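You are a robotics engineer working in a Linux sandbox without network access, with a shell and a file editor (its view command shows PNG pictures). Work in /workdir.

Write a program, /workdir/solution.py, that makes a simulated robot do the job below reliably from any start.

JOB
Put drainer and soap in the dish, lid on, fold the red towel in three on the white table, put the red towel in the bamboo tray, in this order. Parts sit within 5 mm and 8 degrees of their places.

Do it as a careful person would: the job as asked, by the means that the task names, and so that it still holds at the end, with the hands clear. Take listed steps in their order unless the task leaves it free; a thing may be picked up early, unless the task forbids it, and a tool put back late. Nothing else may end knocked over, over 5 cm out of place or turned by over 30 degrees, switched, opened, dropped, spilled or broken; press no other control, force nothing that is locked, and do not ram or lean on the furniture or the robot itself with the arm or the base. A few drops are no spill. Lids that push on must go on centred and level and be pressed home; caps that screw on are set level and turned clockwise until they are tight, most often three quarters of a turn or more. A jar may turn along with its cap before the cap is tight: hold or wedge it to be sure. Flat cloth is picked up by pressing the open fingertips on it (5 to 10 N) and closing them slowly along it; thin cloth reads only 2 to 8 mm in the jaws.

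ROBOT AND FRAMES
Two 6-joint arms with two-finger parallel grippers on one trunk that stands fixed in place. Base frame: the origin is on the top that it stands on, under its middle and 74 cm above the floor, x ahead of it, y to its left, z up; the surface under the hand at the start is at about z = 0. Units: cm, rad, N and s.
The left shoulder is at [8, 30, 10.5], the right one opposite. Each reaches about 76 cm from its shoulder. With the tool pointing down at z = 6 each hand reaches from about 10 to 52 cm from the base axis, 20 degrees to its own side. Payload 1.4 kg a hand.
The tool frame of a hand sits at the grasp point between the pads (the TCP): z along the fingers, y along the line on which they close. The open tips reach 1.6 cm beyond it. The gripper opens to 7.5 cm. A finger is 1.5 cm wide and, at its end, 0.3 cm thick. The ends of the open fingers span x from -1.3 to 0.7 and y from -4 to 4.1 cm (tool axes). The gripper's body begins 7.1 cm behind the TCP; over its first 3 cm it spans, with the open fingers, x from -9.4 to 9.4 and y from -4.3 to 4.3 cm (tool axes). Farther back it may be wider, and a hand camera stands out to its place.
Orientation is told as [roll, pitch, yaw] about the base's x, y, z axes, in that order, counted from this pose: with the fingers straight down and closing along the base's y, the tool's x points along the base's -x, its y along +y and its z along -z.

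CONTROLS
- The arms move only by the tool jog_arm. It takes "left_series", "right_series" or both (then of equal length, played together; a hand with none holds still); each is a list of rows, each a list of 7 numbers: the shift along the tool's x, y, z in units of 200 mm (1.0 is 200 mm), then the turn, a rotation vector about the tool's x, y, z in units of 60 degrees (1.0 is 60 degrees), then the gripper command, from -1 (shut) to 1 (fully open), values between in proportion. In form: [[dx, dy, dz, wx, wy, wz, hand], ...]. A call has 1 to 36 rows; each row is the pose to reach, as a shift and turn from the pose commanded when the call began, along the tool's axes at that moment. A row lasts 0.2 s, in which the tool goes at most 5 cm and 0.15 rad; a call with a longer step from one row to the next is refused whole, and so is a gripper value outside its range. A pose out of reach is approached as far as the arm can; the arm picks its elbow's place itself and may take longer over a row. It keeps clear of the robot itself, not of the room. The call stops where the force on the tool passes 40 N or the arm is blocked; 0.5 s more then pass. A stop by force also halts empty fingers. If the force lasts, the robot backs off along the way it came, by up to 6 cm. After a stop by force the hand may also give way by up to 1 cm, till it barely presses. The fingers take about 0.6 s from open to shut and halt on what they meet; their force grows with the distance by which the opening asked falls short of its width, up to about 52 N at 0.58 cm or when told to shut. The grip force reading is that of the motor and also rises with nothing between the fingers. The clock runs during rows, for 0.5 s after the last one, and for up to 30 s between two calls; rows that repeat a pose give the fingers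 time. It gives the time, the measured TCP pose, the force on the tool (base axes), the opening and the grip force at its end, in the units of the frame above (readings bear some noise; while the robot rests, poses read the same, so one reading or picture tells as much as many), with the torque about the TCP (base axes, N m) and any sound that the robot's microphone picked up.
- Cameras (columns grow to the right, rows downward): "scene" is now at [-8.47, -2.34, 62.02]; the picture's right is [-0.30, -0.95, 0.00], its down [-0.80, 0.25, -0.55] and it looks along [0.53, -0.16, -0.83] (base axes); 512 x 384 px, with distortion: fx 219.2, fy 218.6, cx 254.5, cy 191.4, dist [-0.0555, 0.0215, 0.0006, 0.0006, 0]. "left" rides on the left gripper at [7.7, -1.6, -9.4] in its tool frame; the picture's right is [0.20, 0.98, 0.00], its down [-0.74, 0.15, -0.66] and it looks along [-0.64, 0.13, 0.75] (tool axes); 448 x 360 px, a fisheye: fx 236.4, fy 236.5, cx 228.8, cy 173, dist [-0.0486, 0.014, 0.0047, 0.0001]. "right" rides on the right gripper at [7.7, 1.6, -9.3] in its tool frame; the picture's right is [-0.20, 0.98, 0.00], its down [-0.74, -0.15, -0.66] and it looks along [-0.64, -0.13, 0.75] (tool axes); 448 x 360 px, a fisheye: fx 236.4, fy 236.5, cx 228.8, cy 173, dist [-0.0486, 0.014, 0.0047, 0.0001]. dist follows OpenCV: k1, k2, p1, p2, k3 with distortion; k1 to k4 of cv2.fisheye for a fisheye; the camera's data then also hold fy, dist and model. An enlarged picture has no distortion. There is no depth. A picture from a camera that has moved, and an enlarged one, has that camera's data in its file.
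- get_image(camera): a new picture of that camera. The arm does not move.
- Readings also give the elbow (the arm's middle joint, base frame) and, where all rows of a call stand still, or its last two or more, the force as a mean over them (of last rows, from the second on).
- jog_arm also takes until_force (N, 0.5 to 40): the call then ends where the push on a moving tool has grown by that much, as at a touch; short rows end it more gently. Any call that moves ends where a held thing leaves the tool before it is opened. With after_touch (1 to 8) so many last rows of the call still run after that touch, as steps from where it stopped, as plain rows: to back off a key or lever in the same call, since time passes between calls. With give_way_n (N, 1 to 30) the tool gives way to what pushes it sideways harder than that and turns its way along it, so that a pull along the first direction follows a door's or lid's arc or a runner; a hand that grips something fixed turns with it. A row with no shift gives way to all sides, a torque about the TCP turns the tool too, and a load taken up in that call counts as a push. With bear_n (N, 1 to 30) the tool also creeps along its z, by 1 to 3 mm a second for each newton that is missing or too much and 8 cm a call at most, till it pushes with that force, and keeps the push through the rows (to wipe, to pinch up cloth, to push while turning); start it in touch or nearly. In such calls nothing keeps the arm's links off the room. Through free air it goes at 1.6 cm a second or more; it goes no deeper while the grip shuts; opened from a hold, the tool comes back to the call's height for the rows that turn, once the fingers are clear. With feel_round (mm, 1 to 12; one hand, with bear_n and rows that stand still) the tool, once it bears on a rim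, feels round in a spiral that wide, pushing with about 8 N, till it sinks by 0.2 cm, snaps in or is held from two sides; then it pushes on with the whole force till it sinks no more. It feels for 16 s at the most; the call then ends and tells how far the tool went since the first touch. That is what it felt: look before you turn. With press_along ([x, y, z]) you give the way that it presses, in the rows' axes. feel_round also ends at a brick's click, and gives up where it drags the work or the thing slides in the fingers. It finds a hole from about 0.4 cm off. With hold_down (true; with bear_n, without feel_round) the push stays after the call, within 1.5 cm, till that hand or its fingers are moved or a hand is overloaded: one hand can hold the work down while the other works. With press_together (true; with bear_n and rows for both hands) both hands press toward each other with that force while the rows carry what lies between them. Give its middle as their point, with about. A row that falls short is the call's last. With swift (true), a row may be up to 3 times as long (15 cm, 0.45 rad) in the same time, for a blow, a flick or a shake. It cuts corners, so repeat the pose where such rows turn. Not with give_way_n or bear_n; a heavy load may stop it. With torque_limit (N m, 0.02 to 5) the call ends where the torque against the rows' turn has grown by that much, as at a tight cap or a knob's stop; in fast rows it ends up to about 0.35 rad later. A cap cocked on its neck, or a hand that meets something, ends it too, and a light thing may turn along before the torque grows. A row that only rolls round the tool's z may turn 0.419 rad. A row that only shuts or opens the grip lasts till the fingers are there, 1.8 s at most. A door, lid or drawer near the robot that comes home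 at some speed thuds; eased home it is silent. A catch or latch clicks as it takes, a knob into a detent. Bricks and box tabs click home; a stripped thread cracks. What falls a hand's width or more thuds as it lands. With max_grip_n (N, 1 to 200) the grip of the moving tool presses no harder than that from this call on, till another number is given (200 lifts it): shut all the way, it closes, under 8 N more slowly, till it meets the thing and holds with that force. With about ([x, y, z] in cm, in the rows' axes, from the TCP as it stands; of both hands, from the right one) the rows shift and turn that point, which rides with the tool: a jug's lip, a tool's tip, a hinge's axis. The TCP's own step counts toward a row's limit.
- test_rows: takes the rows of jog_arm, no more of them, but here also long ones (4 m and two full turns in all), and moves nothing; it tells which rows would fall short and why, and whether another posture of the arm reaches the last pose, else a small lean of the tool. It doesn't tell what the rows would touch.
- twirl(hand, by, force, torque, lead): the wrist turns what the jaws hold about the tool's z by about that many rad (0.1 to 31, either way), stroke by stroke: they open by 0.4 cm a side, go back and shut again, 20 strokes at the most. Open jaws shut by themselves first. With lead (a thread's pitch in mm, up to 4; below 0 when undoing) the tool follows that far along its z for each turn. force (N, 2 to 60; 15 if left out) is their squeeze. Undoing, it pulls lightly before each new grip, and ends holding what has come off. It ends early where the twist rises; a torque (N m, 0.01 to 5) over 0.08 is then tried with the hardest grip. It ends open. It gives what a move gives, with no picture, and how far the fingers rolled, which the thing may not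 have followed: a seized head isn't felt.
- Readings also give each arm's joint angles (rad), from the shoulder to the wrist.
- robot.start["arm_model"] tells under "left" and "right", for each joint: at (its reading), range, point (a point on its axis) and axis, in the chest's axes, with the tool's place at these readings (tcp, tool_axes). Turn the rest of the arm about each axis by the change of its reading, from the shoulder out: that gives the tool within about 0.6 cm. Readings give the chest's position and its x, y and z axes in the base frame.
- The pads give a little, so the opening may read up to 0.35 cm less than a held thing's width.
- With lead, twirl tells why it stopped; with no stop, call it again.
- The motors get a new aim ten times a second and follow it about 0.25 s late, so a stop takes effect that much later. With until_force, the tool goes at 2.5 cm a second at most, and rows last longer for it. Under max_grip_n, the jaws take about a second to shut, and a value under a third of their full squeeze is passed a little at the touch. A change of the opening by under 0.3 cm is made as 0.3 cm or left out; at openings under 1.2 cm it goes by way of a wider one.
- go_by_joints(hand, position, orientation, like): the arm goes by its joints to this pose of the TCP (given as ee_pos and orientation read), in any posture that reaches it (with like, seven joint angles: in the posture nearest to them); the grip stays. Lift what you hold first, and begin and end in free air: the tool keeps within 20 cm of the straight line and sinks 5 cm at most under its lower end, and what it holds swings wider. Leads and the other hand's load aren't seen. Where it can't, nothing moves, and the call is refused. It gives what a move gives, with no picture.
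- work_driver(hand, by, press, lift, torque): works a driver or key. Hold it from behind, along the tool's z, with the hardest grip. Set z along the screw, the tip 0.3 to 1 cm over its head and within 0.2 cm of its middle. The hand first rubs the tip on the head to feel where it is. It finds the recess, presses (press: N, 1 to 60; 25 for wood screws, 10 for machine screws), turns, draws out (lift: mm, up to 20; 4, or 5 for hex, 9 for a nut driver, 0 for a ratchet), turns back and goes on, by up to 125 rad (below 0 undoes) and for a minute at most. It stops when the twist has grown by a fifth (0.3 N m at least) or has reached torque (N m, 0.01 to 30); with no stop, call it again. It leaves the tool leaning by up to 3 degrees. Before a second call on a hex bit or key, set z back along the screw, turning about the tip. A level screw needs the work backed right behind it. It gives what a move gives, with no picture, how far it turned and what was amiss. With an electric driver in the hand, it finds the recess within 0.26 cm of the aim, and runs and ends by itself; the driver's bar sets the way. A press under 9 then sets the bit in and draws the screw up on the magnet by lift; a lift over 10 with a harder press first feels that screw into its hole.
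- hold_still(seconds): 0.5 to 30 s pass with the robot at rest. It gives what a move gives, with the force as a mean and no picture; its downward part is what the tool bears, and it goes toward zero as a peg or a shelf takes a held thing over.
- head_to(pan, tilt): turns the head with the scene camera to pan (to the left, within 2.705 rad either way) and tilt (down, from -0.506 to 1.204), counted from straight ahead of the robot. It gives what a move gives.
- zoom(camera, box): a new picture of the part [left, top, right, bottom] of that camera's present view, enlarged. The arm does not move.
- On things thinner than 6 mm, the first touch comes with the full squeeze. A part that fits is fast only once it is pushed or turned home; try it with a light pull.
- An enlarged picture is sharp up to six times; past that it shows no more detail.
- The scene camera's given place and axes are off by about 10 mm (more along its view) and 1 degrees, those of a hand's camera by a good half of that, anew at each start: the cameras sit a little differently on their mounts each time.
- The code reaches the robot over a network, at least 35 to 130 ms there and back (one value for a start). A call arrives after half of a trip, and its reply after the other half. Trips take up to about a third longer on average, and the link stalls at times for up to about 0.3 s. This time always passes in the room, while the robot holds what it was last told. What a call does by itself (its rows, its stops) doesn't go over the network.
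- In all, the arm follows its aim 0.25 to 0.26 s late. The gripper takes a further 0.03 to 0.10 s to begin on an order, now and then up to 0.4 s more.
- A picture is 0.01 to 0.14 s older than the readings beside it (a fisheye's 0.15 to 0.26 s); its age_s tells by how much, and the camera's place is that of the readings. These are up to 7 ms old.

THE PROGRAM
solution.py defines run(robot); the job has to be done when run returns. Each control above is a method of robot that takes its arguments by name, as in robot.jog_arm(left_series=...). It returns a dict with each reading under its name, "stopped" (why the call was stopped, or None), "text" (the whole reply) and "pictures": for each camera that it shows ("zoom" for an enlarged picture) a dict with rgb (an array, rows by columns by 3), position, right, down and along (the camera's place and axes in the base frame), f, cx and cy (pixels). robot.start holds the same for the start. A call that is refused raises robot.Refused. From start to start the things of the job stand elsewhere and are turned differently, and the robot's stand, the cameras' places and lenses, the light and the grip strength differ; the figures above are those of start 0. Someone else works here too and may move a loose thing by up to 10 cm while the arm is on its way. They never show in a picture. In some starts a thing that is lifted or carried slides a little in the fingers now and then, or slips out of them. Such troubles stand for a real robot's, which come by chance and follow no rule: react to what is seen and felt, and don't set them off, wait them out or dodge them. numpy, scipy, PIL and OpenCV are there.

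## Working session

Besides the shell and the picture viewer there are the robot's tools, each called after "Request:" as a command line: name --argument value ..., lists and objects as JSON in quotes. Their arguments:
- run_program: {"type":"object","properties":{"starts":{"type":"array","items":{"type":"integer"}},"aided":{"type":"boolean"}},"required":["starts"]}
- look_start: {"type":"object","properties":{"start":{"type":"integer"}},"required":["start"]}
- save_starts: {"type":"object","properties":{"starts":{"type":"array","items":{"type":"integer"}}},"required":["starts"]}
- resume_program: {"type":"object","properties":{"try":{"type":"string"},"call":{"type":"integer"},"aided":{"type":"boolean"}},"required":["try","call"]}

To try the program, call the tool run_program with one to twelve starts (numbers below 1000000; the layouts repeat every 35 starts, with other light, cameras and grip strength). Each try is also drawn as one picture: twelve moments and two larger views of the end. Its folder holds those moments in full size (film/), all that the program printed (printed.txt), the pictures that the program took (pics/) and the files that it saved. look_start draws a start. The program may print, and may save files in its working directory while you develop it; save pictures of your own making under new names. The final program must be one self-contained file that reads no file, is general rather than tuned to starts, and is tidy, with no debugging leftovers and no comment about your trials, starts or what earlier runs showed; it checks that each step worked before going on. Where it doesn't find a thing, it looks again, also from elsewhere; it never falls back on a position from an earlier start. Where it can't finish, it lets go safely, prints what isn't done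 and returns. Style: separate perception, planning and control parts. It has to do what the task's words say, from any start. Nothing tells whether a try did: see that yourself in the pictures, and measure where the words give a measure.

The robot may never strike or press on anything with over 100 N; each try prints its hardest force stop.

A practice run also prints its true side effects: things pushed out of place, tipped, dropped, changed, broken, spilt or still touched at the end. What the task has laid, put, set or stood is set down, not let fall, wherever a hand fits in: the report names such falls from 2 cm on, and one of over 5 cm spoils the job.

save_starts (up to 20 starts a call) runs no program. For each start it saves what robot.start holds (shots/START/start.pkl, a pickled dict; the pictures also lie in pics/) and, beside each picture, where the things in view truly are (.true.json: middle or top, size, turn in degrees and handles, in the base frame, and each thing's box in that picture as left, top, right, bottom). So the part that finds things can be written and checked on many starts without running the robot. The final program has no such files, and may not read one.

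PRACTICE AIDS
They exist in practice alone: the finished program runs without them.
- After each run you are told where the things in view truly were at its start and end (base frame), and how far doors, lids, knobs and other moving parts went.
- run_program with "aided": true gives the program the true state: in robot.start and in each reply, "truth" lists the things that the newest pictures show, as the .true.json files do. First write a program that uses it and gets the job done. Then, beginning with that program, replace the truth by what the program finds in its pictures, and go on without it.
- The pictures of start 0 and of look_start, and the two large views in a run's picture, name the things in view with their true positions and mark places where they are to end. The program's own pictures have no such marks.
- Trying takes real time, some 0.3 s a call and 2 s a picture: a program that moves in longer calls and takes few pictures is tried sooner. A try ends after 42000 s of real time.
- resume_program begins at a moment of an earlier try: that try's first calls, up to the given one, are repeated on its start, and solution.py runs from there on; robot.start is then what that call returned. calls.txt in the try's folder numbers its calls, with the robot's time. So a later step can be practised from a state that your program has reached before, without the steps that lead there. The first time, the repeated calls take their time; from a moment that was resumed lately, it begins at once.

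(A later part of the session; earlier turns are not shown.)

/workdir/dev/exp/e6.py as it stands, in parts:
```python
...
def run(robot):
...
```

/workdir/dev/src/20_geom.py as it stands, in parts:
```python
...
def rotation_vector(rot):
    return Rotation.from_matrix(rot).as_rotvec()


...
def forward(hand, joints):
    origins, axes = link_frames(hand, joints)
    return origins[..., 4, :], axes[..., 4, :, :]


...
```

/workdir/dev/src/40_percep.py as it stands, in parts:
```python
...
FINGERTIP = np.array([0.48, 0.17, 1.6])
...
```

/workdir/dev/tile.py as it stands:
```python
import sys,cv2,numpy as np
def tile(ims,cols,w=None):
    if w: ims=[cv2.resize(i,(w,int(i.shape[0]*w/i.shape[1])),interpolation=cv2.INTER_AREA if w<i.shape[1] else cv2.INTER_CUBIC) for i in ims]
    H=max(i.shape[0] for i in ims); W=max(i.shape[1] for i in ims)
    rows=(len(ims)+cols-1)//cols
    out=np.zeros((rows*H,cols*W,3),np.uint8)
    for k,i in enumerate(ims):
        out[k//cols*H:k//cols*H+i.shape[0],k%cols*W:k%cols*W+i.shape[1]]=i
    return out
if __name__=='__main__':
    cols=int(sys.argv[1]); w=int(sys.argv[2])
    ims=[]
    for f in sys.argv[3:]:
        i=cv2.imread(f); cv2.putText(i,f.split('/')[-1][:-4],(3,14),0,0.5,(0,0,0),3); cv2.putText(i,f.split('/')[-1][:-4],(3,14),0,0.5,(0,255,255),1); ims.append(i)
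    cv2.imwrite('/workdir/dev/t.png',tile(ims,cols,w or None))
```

```bash
cd /workdir; for s in 22 57 92 127 162 197; do echo == $s; grep -E "corner|lift|hang|flat0|laid|fold|!|CRASH|FAIL|missed" runs/013_start$s/out.txt | sed 's/err.*w /w /; s/^[0-9]* //; s/\(corner\|lift left\|lift right\) \[[^]]*\]/\1/' | cut -c1-120; done; python3 dev/tile.py 6 320 $(for k in flat0 hang1 laid1 fold1 fold2; do for s in 22 57 92 127 162 197; do ls runs/013_start$s/*$k.png 2>/dev/null || echo runs/013_start$s/film.png; done; done)
```

```text
== 22
6s/16 right corner moved [0.1,-0.4] turn 8.00 score 0.95
6s/18 left corner moved [-0.3,-3.0] turn -16.00 score 0.64
8s/24 ! jog_arm  [left hand out of reach, approached as far as the arm can: row 1 (row 1: the arm would meet the other a
16s/120 lift right w 0.43 50.50
16s/122 lift left w 0.43 12.50
23s/189 hang0 [[59.30,-11.20,7.60],[56.50,17.20,5.90],[60.20,13.40,45.90],[59.20,-8.40,46.40]] 0.11 49.50
35s/271 flat0 [[49.60,-14.10,0.30],[55.40,15.10,0.30],[14.90,16.50,0.30],[11.50,-12.00,0.80]] 0.87 2.70
39s/278 left corner moved [0.9,-0.6] turn -4.00 score 0.95
39s/279 right corner moved [-0.0,-0.3] turn 0.00 score 0.96
48s/348 lift left w 0.25 20.50
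48s/349 lift right w 0.00 39.30
48s/350 missed [[51.50,-12.70,0.30],[54.70,14.20,4.10],[15.60,16.80,0.30],[11.50,-12.00,0.80]] 0.86 5.80
49s/358 right corner moved [-0.1,-0.1] turn 12.00 score 0.94
59s/427 lift right w 0.25 50.90
64s/470 hang1 [[58.60,-7.50,49.40],[59.60,15.20,45.70],[55.00,14.70,0.50],[57.20,-14.40,2.90]] 0.09 49.40
69s/502 laid1 [[21.60,-7.60,12.30],[20.70,16.50,11.10],[56.80,16.30,0.60],[56.80,-13.50,0.30]] 0.81 12.70
76s/540 fold1 [[40.20,-9.80,0.80],[38.30,16.90,0.80],[56.80,16.30,0.60],[56.80,-13.50,0.30]] 0.69 2.30
80s/547 left corner moved [1.3,-0.2] turn 0.00 score 0.95
80s/548 right corner moved [-0.1,-0.3] turn -4.00 score 0.95
89s/612 lift left w 0.00 39.60
89s/613 lift right w 0.00 0.00
89s/614 missed [[40.60,-9.90,0.80],[38.40,16.90,0.80],[57.10,15.50,0.80],[57.30,-13.40,0.30]] 0.68 2.20
90s/616 left corner moved [1.4,-0.1] turn -4.00 score 0.95
90s/617 right corner moved [-0.1,-0.1] turn 4.00 score 0.95
100s/680 lift left w 0.00 39.50
100s/681 lift right w 0.00 0.20
100s/682 missed [[41.50,-9.80,0.80],[38.50,16.70,0.80],[57.70,16.10,0.80],[58.30,-13.10,0.30]] 0.69 2.20
100s/682 FAILED Traceback (most recent call last):
== 57
6s/18 right corner moved [0.3,-0.4] turn 8.00 score 0.95
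6s/20 left corner moved [0.7,-1.6] turn -28.00 score 0.64
8s/26 ! jog_arm  [left hand out of reach, approached as far as the arm can: row 1 (row 1: the arm would meet the other a
12s/73 lift right w 0.41 51.00
12s/74 lift left w 0.35 51.20
20s/151 hang0 [[66.00,-10.60,8.60],[58.30,16.00,5.50],[60.90,13.60,45.10],[59.40,-8.60,46.20]] 0.13 49.50
36s/266 flat0 [[49.40,-15.30,0.30],[56.20,13.60,0.30],[16.20,17.20,0.30],[12.80,-11.40,0.30]] 0.85 2.60
40s/273 left corner moved [1.0,-0.3] turn -4.00 score 0.96
40s/274 right corner moved [-0.0,-0.3] turn 0.00 score 0.95
46s/319 lift left w 0.23 50.70
46s/320 lift right w 0.25 45.50
51s/360 hang1 [[60.00,-8.40,49.30],[60.10,15.50,45.60],[55.50,15.60,0.30],[60.30,-13.00,2.60]] 0.11 49.30
56s/398 laid1 [[22.60,-8.30,12.20],[20.20,16.90,10.80],[56.80,16.00,0.30],[56.60,-13.80,0.30]] 0.82 12.80
63s/436 fold1 [[40.50,-9.50,0.90],[38.00,16.60,0.80],[56.90,15.90,0.30],[56.70,-13.80,0.30]] 0.69 2.30
66s/441 left corner moved [1.1,-0.1] turn 0.00 score 0.95
66s/442 right corner moved [-0.0,-0.3] turn 0.00 score 0.95
72s/474 lift left w 0.00 36.50
72s/475 lift right w 0.39 48.80
72s/476 missed [[40.90,-10.00,0.90],[38.20,16.60,0.80],[58.10,13.00,0.30],[55.20,-11.90,1.50]] 0.65 4.20
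72s/484 left corner moved [1.6,-0.3] turn -12.00 score 0.94
77s/515 lift left w 0.00 39.60
77s/516 missed [[40.90,-10.00,0.90],[38.20,16.60,0.80],[58.10,13.10,0.30],[55.20,-11.90,1.50]] 0.65 4.20
77s/516 FAILED Traceback (most recent call last):
== 92
7s/18 right corner moved [0.2,-0.4] turn 8.00 score 0.94
7s/21 left corner moved [0.7,-1.8] turn -28.00 score 0.60
9s/29 ! jog_arm  [left hand out of reach, approached as far as the arm can: row 2 (row 2: the arm would meet the other a
18s/120 ! jog_arm stopped in row 4 (left hand): the held thing left the tool; the commanded pose is now the measured one
18s/120 lift right w 0.41 50.70
18s/121 lift left w 0.03 0.00
18s/123 missed [[49.10,10.40,0.30],[33.40,8.90,0.40],[17.20,-1.10,0.30],[42.50,-7.30,2.00]] 0.32 6.10
19s/131 ! jog_arm  [left hand out of reach, approached as far as the arm can: row 1 (row 1: the arm would meet the other
19s/133 left corner moved [-0.4,-1.6] turn 12.00 score 0.83
20s/139 ! jog_arm  [left hand out of reach, approached as far as the arm can: row 1 (row 1: the arm would meet the other
25s/184 ! jog_arm  [left hand out of reach, approached as far as the arm can: row 2 (row 2: the arm would meet the other
25s/184 lift left w 0.37 51.00
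26s/195 ! jog_arm  [left hand out of reach, approached as far as the arm can: row 1 (row 1: the arm would meet the other
26s/198 hang0 [[49.10,10.40,0.30],[33.40,8.90,0.50],[19.10,-1.10,0.30],[42.10,-7.50,2.10]] 0.32 6.10
40s/308 flat0 [[53.50,5.60,3.70],[34.50,8.20,0.30],[11.10,17.10,0.30],[13.10,-11.50,0.60]] 0.72 3.80
44s/315 ! jog_arm stopped in row 16 (left hand): the arm was blocked (arm near the other arm); the commanded pose is now
45s/320 left corner moved [-1.6,-3.0] turn -28.00 score 0.13
45s/321 right corner moved [-0.1,0.9] turn -12.00 score 0.75
46s/325 ! jog_arm  [right hand out of reach, approached as far as the arm can: row 1 (row 1: the arm would meet the othe
48s/337 ! jog_arm  [right hand out of reach, approached as far as the arm can: row 4 (row 4: the arm would meet the othe
50s/364 ! jog_arm  [left hand out of reach, approached as far as the arm can: row 1 (row 1: the arm would meet the other
50s/364 lift left w 0.00 32.00
50s/366 lift right w 0.00 38.60
50s/368 missed [[53.40,5.30,3.40],[34.60,8.10,0.20],[11.10,17.10,0.30],[13.10,-11.50,0.60]] 0.73 3.70
52s/382 ! jog_arm  [left hand out of reach, approached as far as the arm can: row 1 (row 1: the arm would meet the other
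52s/384 left corner moved [0.6,-1.5] turn -16.00 score 0.36
52s/387 right corner moved [2.5,0.5] turn -8.00 score 0.65
53s/395 ! jog_arm  [left hand out of reach, approached as far as the arm can: row 1 (row 1: the arm would meet the other
54s/402 ! jog_arm  [right hand out of reach, approached as far as the arm can: row 1 (row 1: the arm would meet the othe
56s/423 ! jog_arm  [left hand out of reach, approached as far as the arm can: row 1 (row 1: the arm would meet the other
56s/423 lift left w 0.00 39.90
56s/425 lift right w 0.00 39.20
56s/426 missed [[53.60,5.10,3.40],[34.40,8.00,0.10],[11.10,17.20,0.30],[13.10,-11.50,0.60]] 0.73 3.70
56s/426 FAILED Traceback (most recent call last):
== 127
6s/16 right corner moved [-0.0,-0.3] turn 8.00 score 0.94
6s/19 left corner moved [-0.1,-3.0] turn -16.00 score 0.61
8s/26 ! jog_arm  [left hand out of reach, approached as far as the arm can: row 2 (row 2: the arm would meet the other a
16s/115 ! jog_arm  [left hand out of reach, approached as far as the arm can: row 2 (row 2: the arm would meet the other
16s/115 lift right w 0.44 51.50
16s/116 lift left w 0.30 9.00
19s/145 ! jog_arm stopped in row 11 (left hand): the held thing left the tool; the commanded pose is now the measured on
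19s/147 hang0 [[49.10,10.40,0.30],[33.40,8.90,0.50],[27.10,7.00,1.70],[40.80,-8.10,13.10]] 0.24 16.30
32s/231 flat0 [[55.50,0.30,0.50],[32.70,3.30,0.30],[26.90,-9.90,0.30],[16.00,-11.90,3.00]] 0.44 6.30
34s/234 ! jog_arm  [left hand out of reach, approached as far as the arm can: row 7 (row 7: the arm would meet the other
34s/235 ! jog_arm stopped in row 1 (left hand): the arm was blocked (arm near the other arm); the commanded pose is now 
34s/236 left corner moved [2.4,2.8] turn -12.00 score 0.80
34s/237 right corner moved [-0.3,-0.5] turn -24.00 score 0.95
35s/239 ! jog_arm  [left hand out of reach, approached as far as the arm can: row 1 (row 1: the arm would meet the other
40s/274 ! jog_arm stopped in row 1 (left hand): the arm was blocked (arm near the other arm); the commanded pose is now 
40s/274 lift left w 0.22 51.00
40s/275 lift right w 0.00 37.70
40s/276 missed [[55.50,0.50,0.50],[32.90,3.20,0.30],[26.90,-9.90,0.30],[15.90,-11.80,3.10]] 0.43 6.00
41s/286 ! jog_arm  [right hand out of reach, approached as far as the arm can: row 1 (row 1: the arm would meet the othe
41s/288 right corner moved [2.9,-0.2] turn -20.00 score 0.58
42s/296 ! jog_arm  [right hand out of reach, approached as far as the arm can: row 1 (row 1: the arm would meet the othe
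42s/303 ! jog_arm  [right hand out of reach, approached as far as the arm can: row 1 (row 1: the arm would meet the othe
44s/322 ! jog_arm  [right hand out of reach, approached as far as the arm can: row 1 (row 1: the arm would meet the othe
44s/322 lift right w 0.00 39.30
44s/323 missed [[55.40,0.60,0.50],[32.90,3.20,0.30],[26.90,-9.90,0.30],[15.90,-11.80,3.10]] 0.43 6.00
44s/323 FAILED Traceback (most recent call last):
== 162
7s/16 right corner moved [0.3,-0.3] turn 12.00 score 0.94
7s/19 left corner moved [0.6,-1.7] turn -28.00 score 0.60
8s/24 ! jog_arm  [left hand out of reach, approached as far as the arm can: row 2 (row 2: the arm would meet the other a
17s/119 ! jog_arm stopped in row 4 (left hand): the held thing left the tool; the commanded pose is now the measured one
17s/119 lift right w 0.43 50.70
17s/120 lift left w 0.06 0.00
17s/122 missed [[49.10,10.40,0.30],[33.40,8.90,0.40],[17.30,-1.70,0.30],[42.80,-7.20,2.20]] 0.32 6.10
18s/130 ! jog_arm  [left hand out of reach, approached as far as the arm can: row 2 (row 2: the arm would meet the other
18s/131 left corner moved [-0.4,-1.6] turn 16.00 score 0.76
19s/138 ! jog_arm  [left hand out of reach, approached as far as the arm can: row 1 (row 1: the arm would meet the other
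28s/212 ! jog_arm stopped in row 2 (left hand): the held thing left the tool; the commanded pose is now the measured one
28s/212 lift left w 0.10 0.00
35s/280 hang0 [[69.60,-2.40,10.40],[58.80,-9.80,0.30],[58.50,-7.40,20.70],[59.30,-8.90,47.00]] 0.12 50.30
47s/354 flat0 [[58.70,-0.10,2.30],[58.10,-10.70,0.30],[30.20,-2.50,0.30],[13.20,-6.50,0.30]] 0.49 4.40
52s/366 left corner moved [-0.3,-1.0] turn -32.00 score 0.44
52s/368 right corner moved [2.5,-0.2] turn -28.00 score 0.60
54s/378 ! jog_arm  [right hand out of reach, approached as far as the arm can: row 4 (row 4: joint 4 at its end (1 is at
65s/464 lift left w 0.00 35.90
65s/465 lift right w 0.35 4.80
65s/466 missed [[58.90,-1.50,0.70],[59.40,-10.90,0.30],[30.70,-2.70,0.30],[15.60,-8.40,0.30]] 0.45 5.90
65s/466 CRASH Traceback (most recent call last):
== 197
7s/18 right corner moved [0.2,-0.4] turn 8.00 score 0.94
7s/21 left corner moved [0.4,-1.9] turn -28.00 score 0.61
8s/28 ! jog_arm  [left hand out of reach, approached as far as the arm can: row 1 (row 1: the arm would meet the other a
17s/115 lift right w 0.43 51.30
17s/117 lift left w 0.43 12.80
25s/196 hang0 [[55.20,-12.10,8.60],[62.10,15.70,5.80],[60.90,13.80,46.30],[58.90,-8.70,47.10]] 0.11 50.20
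38s/283 flat0 [[49.40,-14.20,0.30],[56.60,14.80,0.30],[15.90,16.10,0.30],[13.90,-11.70,0.30]] 0.84 3.50
43s/294 left corner moved [0.4,-0.2] turn 0.00 score 0.94
43s/295 right corner moved [-0.1,-0.2] turn 0.00 score 0.87
53s/379 lift left w 0.00 39.70
53s/381 lift right w 0.34 10.20
53s/383 missed [[49.50,-14.10,2.10],[57.90,12.80,0.30],[16.00,16.40,0.30],[10.70,-11.80,0.40]] 0.87 4.50
55s/392 left corner moved [1.0,0.3] turn -8.00 score 0.94
64s/457 lift left w 0.31 10.60
67s/478 ! jog_arm stopped in row 9 (left hand): the held thing left the tool; the commanded pose is now the measured one
67s/479 hang1 [[51.50,-11.80,15.80],[57.90,5.90,0.30],[16.10,16.60,0.30],[10.80,-11.60,0.40]] 0.82 17.50
73s/516 laid1 [[21.80,-10.90,10.80],[39.50,-7.10,2.30],[32.40,7.50,0.30],[35.20,-21.40,0.30]] 0.38 13.60
82s/565 fold1 [[16.40,-10.70,1.00],[35.10,-5.90,2.30],[31.60,8.30,0.30],[30.40,-21.10,0.40]] 0.43 3.90
85s/573 left corner moved [2.2,0.2] turn 32.00 score 0.44
85s/574 right corner moved [-1.5,3.0] turn -32.00 score 0.47
90s/601 lift left w 0.00 39.40
90s/602 lift right w 0.00 39.30
90s/603 missed [[16.40,-10.70,1.00],[35.10,-6.10,2.30],[31.30,8.50,0.30],[29.80,-21.30,0.40]] 0.43 4.30
91s/605 left corner moved [2.3,0.3] turn 32.00 score 0.43
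91s/606 right corner moved [1.3,-0.7] turn -32.00 score 0.44
96s/633 lift left w 0.00 39.50
96s/634 lift right w 0.00 39.30
96s/635 missed [[16.40,-10.70,1.00],[35.10,-6.10,2.30],[31.30,8.50,0.30],[29.80,-21.30,0.40]] 0.43 4.40
96s/635 FAILED Traceback (most recent call last):
```

View /workdir/dev/t.png

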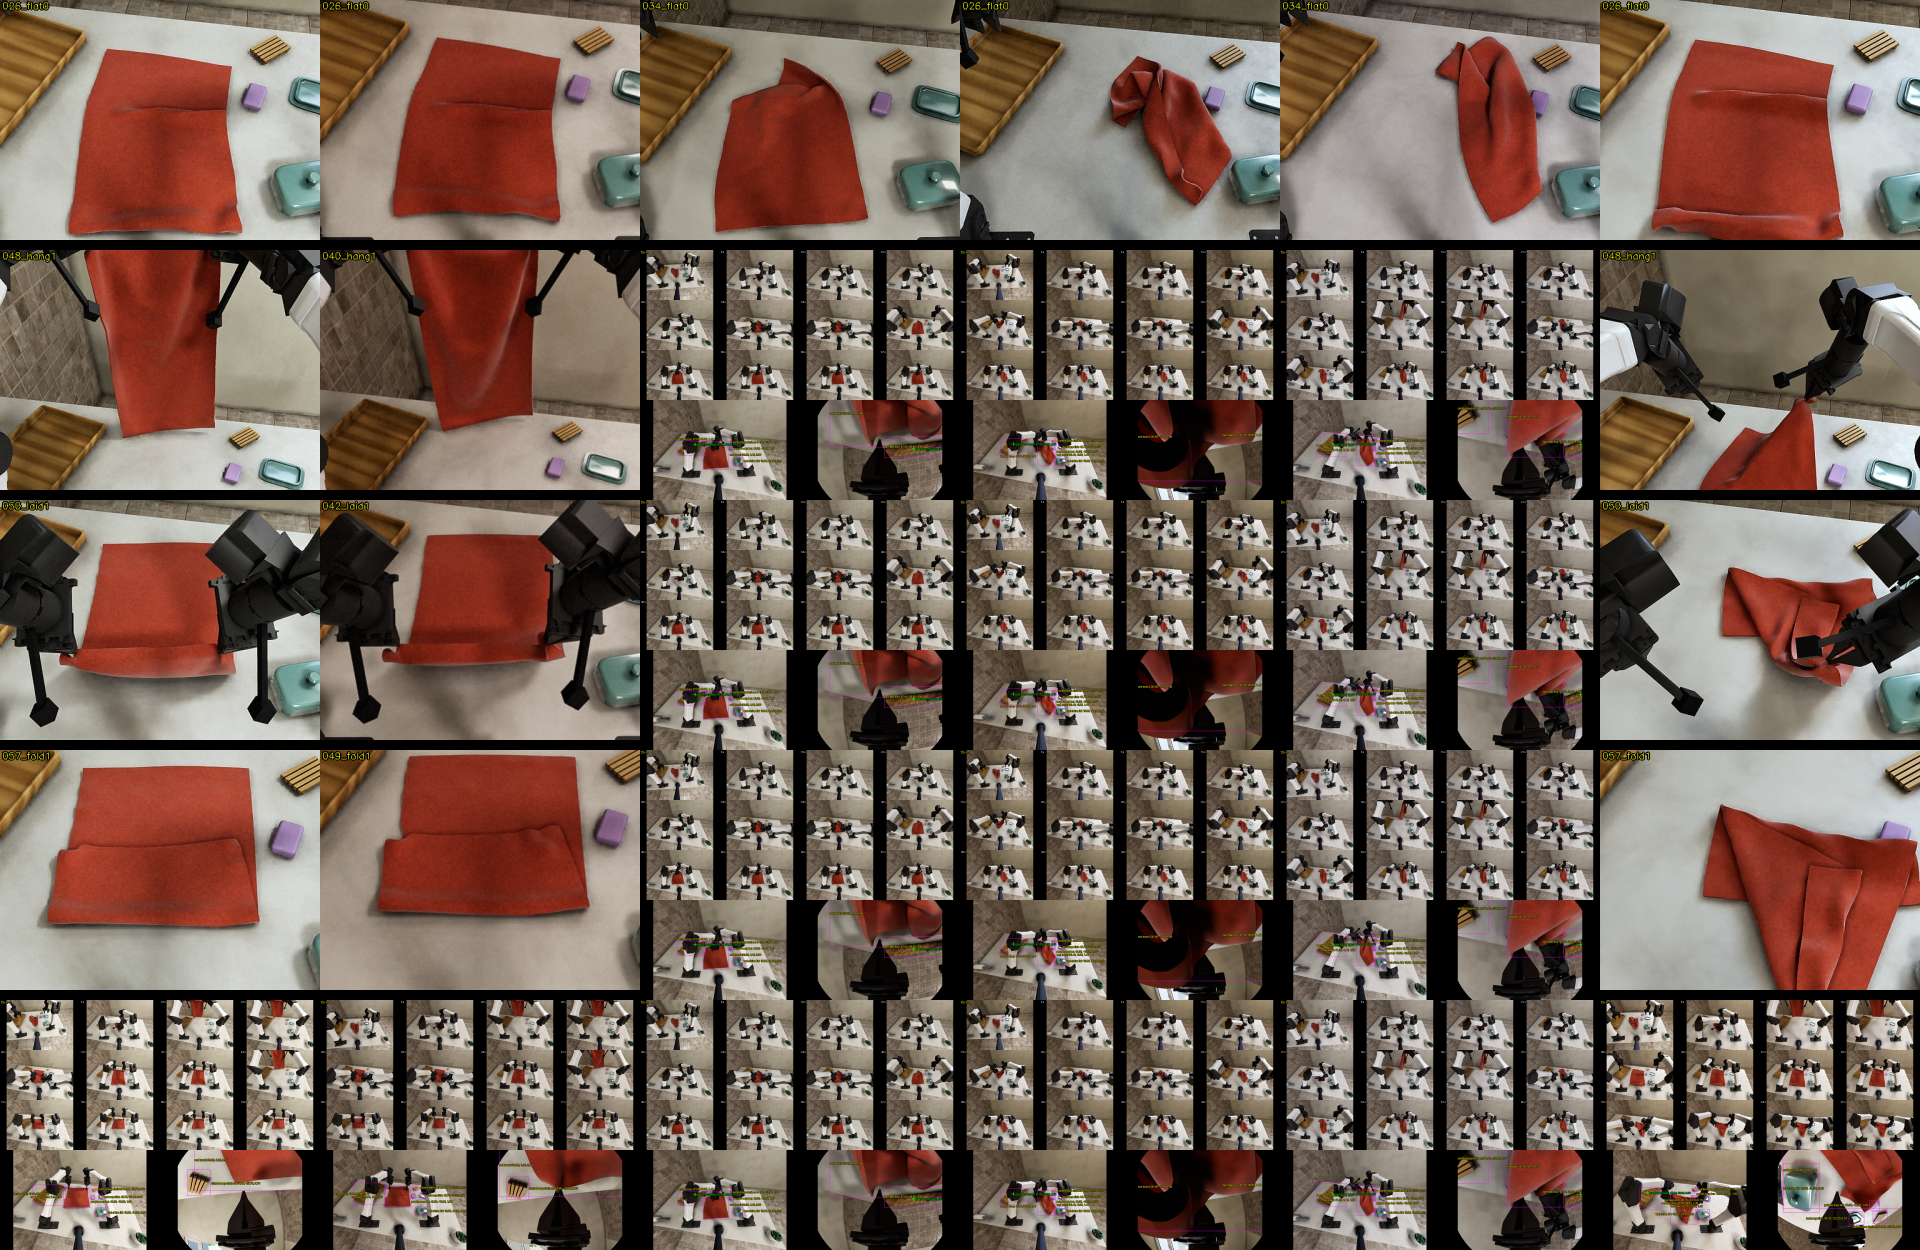

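```bash
cd /workdir && for s in 22 57 197; do echo == $s; grep -E "pinch \[|pressed|off|shut|lift" runs/013_start$s/out.txt | sed -n '11,200p' | cut -d' ' -f3- | python3 -c "
import sys,re
L=[l.split() for l in sys.stdin]; D={}; last=None
for l in L:
    if l[1]=='pinch': D[l[0]]=[l[0][0],l[2],'tilt',l[6]]
    elif l[0]=='pressed': last=l[1]; D[last]+=['z',l[2].split(',')[2][:-1],'F',l[6]]
    elif l[0]=='off': D[last]+=['off',l[1],'q',l[3]]
    elif l[0]=='shut': D[l[1]]+=['shut z',l[2].split(',')[2][:-1],l[8]]
    elif l[0]=='lift': print(*D[l[1]],'lift',l[8])
" | head -9; done; ls runs/013_start22/*p[12]*; python3 dev/tile.py 4 448 $(ls runs/013_start22/*p[12][ab]_*.png runs/013_start57/*p2[ab]_*.png)
```

```text
== 22
l [54.06,12.97] tilt 0.25 z 2.18 F [5.00,-1.00,8.20] off [0.12,-0.06] q [0.27,2.41,4.12,-5.08,-0.26,-1.16] shut z 2.24 0.25 lift 0.25
r [49.18,-11.62] tilt 0.10 z 1.88 F [8.60,3.40,12.70] off [-0.22,-0.0] q [-1.05,2.74,2.35,-5.0,-1.0,-1.16] shut z 1.87 0.00 lift 0.00
r [51.08,-10.22] tilt 0.20 z 1.89 F [6.40,2.30,9.80] off [-0.08,0.06] q [-1.16,2.94,2.02,-3.13,-1.19,-0.99] shut z 1.9 0.65 lift 0.25
l [55.9,13.95] tilt 0.35 z 2.07 F [3.70,-1.20,7.50] off [0.09,-0.39] q [-0.07,3.08,1.6,-1.87,1.52,-0.83] shut z 1.99 0.00 lift 0.00
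r [55.9,-11.15] tilt 0.40 z 1.71 F [3.30,1.40,7.30] off [0.12,0.23] q [-1.0,1.78,2.99,-2.81,-0.05,0.57] shut z 1.69 0.00 lift 0.00
l [56.2,13.15] tilt 0.35 z 2.33 F [6.70,-2.30,9.00] off [0.35,-0.33] q [-0.95,3.53,1.88,-1.86,-0.14,-1.29] shut z 2.32 0.00 lift 0.00
r [56.57,-10.99] tilt 0.40 z 1.69 F [7.10,3.00,9.50] off [0.55,0.16] q [-1.0,1.85,2.31,-1.39,-1.61,-0.92] shut z 1.67 0.00 lift 0.00
== 57
l [54.67,11.03] tilt 0.30 z 2.24 F [6.00,-2.40,9.70] off [0.34,-0.1] q [-0.37,2.17,4.37,-4.5,-1.11,-0.48] shut z 2.27 0.23 lift 0.23
r [49.18,-12.32] tilt 0.10 z 1.88 F [7.30,2.80,9.50] off [-0.03,-0.12] q [-0.65,3.2,1.85,-4.06,-1.03,-0.97] shut z 1.92 0.25 lift 0.25
l [55.98,13.06] tilt 0.35 z 2.06 F [3.50,-0.40,9.00] off [0.27,-0.2] q [-0.01,2.61,2.74,-3.24,0.43,0.11] shut z 2.02 0.00 lift 0.00
r [55.82,-10.94] tilt 0.40 z 1.75 F [3.40,1.90,8.70] off [-0.04,-0.17] q [-0.71,3.35,0.51,-1.62,-1.44,-0.73] shut z 1.83 0.39 lift 0.39
l [57.18,10.16] tilt 0.45 z 2.12 F [6.30,-4.40,9.80] off [0.38,-0.05] q [-0.79,2.51,3.17,-3.61,-1.22,-0.75] shut z 2.08 0.00 lift 0.00
== 197
l [54.37,13.46] tilt 0.30 z 2.26 F [7.70,-3.80,10.50] off [0.2,-0.62] q [0.23,1.54,5.85,-5.55,2.39,0.11] shut z 2.24 0.12 lift 0.00
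r [48.06,-11.97] tilt 0.00 z 1.85 F [5.70,1.70,10.50] off [-0.02,0.06] q [-0.75,2.8,2.51,-4.45,0.18,-0.97] shut z 1.85 0.36 lift 0.34
l [55.67,11.46] tilt 0.45 z 2.32 F [7.50,-5.70,9.70] off [0.5,-0.38] q [-0.9,0.92,7.13,-5.78,0.18,-0.49] shut z 2.33 0.34 lift 0.31
l [29.69,6.54] tilt 0.00 z 1.96 F [2.70,-1.70,13.00] off [-0.21,0.21] q [-0.25,3.31,3.94,-7.18,0.27,1.16] shut z 1.92 0.00 lift 0.00
r [28.64,-19.19] tilt 0.00 z 1.77 F [-1.20,-0.30,15.70] off [-0.06,0.01] q [-0.0,3.09,4.14,-7.17,1.07,-0.76] shut z 1.71 0.00 lift 0.00
l [29.39,6.74] tilt 0.00 z 1.78 F [2.70,-0.90,11.60] off [-0.42,0.1] q [-0.08,3.05,3.14,-6.63,1.08,0.57] shut z 1.73 0.00 lift 0.00
r [28.04,-19.39] tilt 0.00 z 1.7 F [-0.40,-1.90,15.30] off [-0.06,0.17] q [0.29,2.92,3.89,-6.55,1.38,-0.31] shut z 1.69 0.00 lift 0.00
runs/013_start22/033_p1a_left.png
runs/013_start22/034_p1a_right.png
runs/013_start22/037_p1b_left.png
runs/013_start22/038_p1b_right.png
runs/013_start22/043_p1aa_right.png
runs/013_start22/046_p1bb_right.png
runs/013_start22/064_p2a_left.png
runs/013_start22/065_p2a_right.png
runs/013_start22/068_p2b_left.png
runs/013_start22/069_p2b_right.png
runs/013_start22/075_p2aa_left.png
runs/013_start22/076_p2aa_right.png
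runs/013_start22/079_p2bb_left.png
runs/013_start22/080_p2bb_right.png
```

View /workdir/dev/t.png

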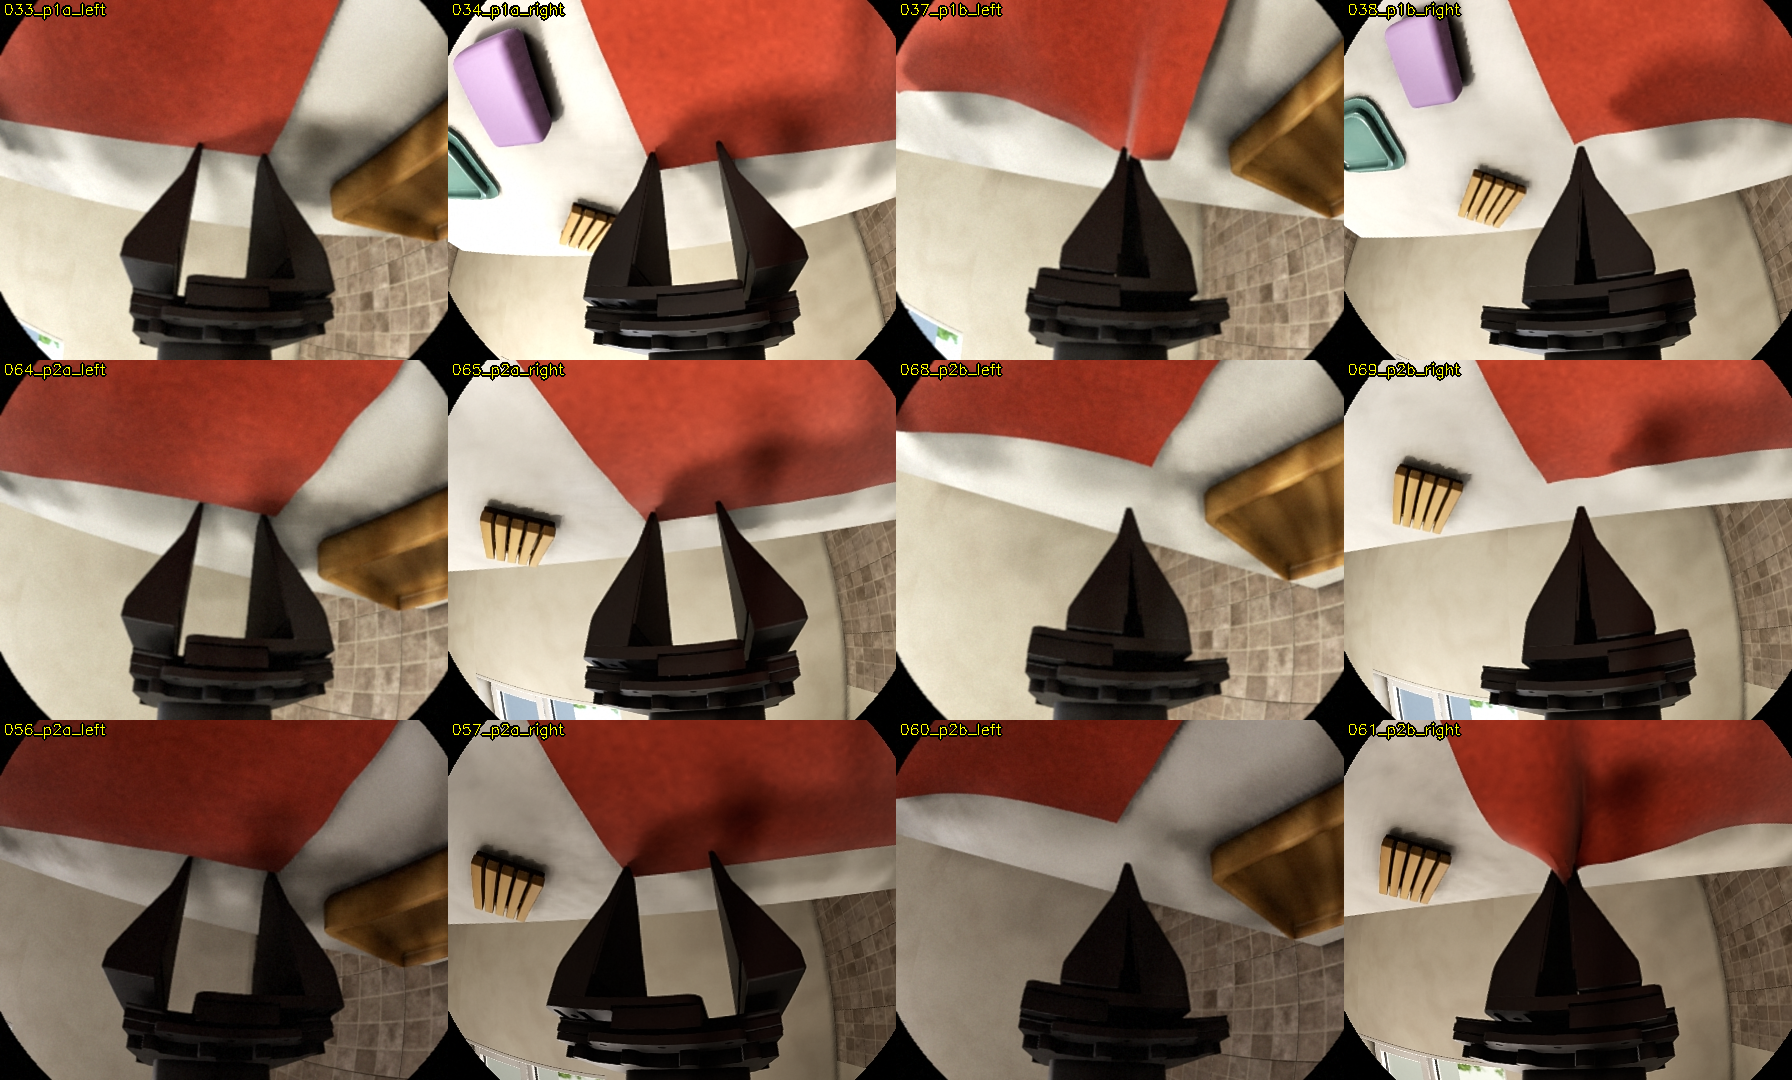

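```bash
cd /workdir
cat > /tmp/a.py <<'E'
exec(open('/workdir/dev/lib.py').read())
import re
def jac(h,q):
    p,R=forward(h,q); P,RR=forward(h,q+1e-5*np.eye(6)); return np.c_[(P-p)/100,rotation_vector(RR@R.T)].T/1e-5
X=[];Y=[]
for d in glob.glob('runs/013_*'):
    st,log=pickle.load(open(d+'/log.pkl','rb')); L=open(d+'/out.txt').read().split('\n')
    for l0,l in zip(L,L[1:]):
        if ' pressed ' in l0:
            n=int(l0.split()[0]); h=l0.split()[3]; dq=np.array(eval(l.split()[-1]))/100
            r=next(x[3] for x in log[:n][::-1] if 'left_ee_pos' in x[3])
            if r['stopped'] or 'out of' in r['text']: continue
            q=np.delete(r[h+'_joint angles'],2); X.append(dq); Y.append(-jac(h,q).T@np.r_[r[h+'_wrist_force'],r[h+'_ft_torque']])
X=np.array(X);Y=np.array(Y)
for j in range(6):
    A=np.c_[X[:,j],np.ones(len(X))]; k=np.linalg.lstsq(A,Y[:,j],rcond=None)[0]; print(j,k,np.std(A@k-Y[:,j]),(X[:,j]@Y[:,j])/(X[:,j]@X[:,j]))
E
python3 /tmp/a.py
```

```text
0 [25.2  0.1] 0.7001986344198836 19.898838000231706
1 [14.27  4.11] 1.1689550970684508 144.87021076626198
2 [25.18  2.81] 1.1389587907604006 97.29761599064253
3 [8.46 1.39] 0.9814278592875664 -16.717846282866166
4 [3.76 0.02] 0.1982034811105797 3.9685526217514973
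5 [ 5.23 -0.07] 0.16927311985295612 10.655096087849305
```

```bash
cd /workdir && cat >> /tmp/a.py <<'E'
k=0
for d in sorted(glob.glob('runs/013_*'))[:3]:
    st,log=pickle.load(open(d+'/log.pkl','rb')); L=open(d+'/out.txt').read().split('\n')
    for l0,l in zip(L,L[1:]):
        if ' pressed ' in l0:
            n=int(l0.split()[0]); h=l0.split()[3]; dq=np.array(eval(l.split()[-1]))/100
            r=next(x[3] for x in log[:n][::-1] if 'left_ee_pos' in x[3])
            if r['stopped'] or 'out of' in r['text']: continue
            q=np.delete(r[h+'_joint angles'],2); J=jac(h,q); print(dq*100,-J[:3].T@r[h+'_wrist_force'],-J[3:].T@r[h+'_ft_torque'])
E
python3 /tmp/a.py | tail -14
```

```text
[ 0.18  1.99  4.19 -5.89 -0.04 -0.7 ] [ 0.39  3.75  2.42  0.19 -0.14  0.04] [ 0.03  0.12  0.12  0.12  0.06 -0.03]
[ 0.6   3.88  3.64 -6.32  0.04 -0.6 ] [-0.08  4.65  3.75  0.18 -0.13  0.03] [ 0.04 -0.05 -0.05 -0.05 -0.09 -0.04]
[-0.3   3.23  4.4  -6.98 -0.4   0.2 ] [-0.15  4.61  3.94  0.45 -0.3   0.09] [-0.04 -0.06 -0.06 -0.06 -0.03  0.04]
[ 0.3   6.19  3.59 -6.61  3.14 -1.02] [ 2.8   7.23  4.65  1.43  1.35 -0.27] [ 0.66 -0.44 -0.44 -0.44 -1.66 -0.45]
[ 0.4   2.96  1.88 -0.64  1.8  -0.2 ] [-1.16 -0.05 -1.81 -2.39  0.38  0.47] [ 0.06  0.03  0.03  0.03 -0.04 -0.04]
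[-0.08  2.37  3.8  -5.4  -0.2  -0.8 ] [-0.15  5.61  5.21  2.17  0.12 -0.06] [ 0.05 -0.06 -0.06 -0.06  0.01 -0.05]
[ 0.4   3.39  4.46 -5.16  0.26 -0.6 ] [-0.01  4.01  3.12 -0.02 -0.1   0.02] [ 0.05 -0.07 -0.07 -0.07 -0.01 -0.05]
[ 0.23  1.54  5.85 -5.55  2.39  0.11] [-0.52  5.95  5.04  2.43  0.08 -0.34] [ 0.   -0.29 -0.29 -0.29  0.07  0.06]
[-0.75  2.8   2.51 -4.45  0.18 -0.97] [ 0.31  5.07  4.19  1.38  0.43 -0.26] [ 0.04 -0.2  -0.2  -0.2  -0.11 -0.04]
[-0.9   0.92  7.13 -5.78  0.18 -0.49] [-1.53  5.8   5.14  2.7   0.28 -0.37] [ 0.04 -0.25 -0.25 -0.25 -0.01  0.04]
[-0.25  3.31  3.94 -7.18  0.27  1.16] [ 0.23  4.28  3.96  0.62  0.53 -0.13] [ 0.11  0.17  0.17  0.17 -0.21 -0.11]
[-0.    3.09  4.14 -7.17  1.07 -0.76] [-0.06  3.45  2.78 -0.64  0.65  0.05] [ 0.08  0.13  0.13  0.13  0.04 -0.08]
[-0.08  3.05  3.14 -6.63  1.08  0.57] [ 0.42  3.75  3.47  0.51  0.37 -0.1 ] [ 0.05  0.12  0.12  0.12 -0.17 -0.05]
[ 0.29  2.92  3.89 -6.55  1.38 -0.31] [ 0.37  3.3   2.8  -0.55  0.35  0.07] [ 0.05  0.17  0.17  0.17 -0.14 -0.05]
```

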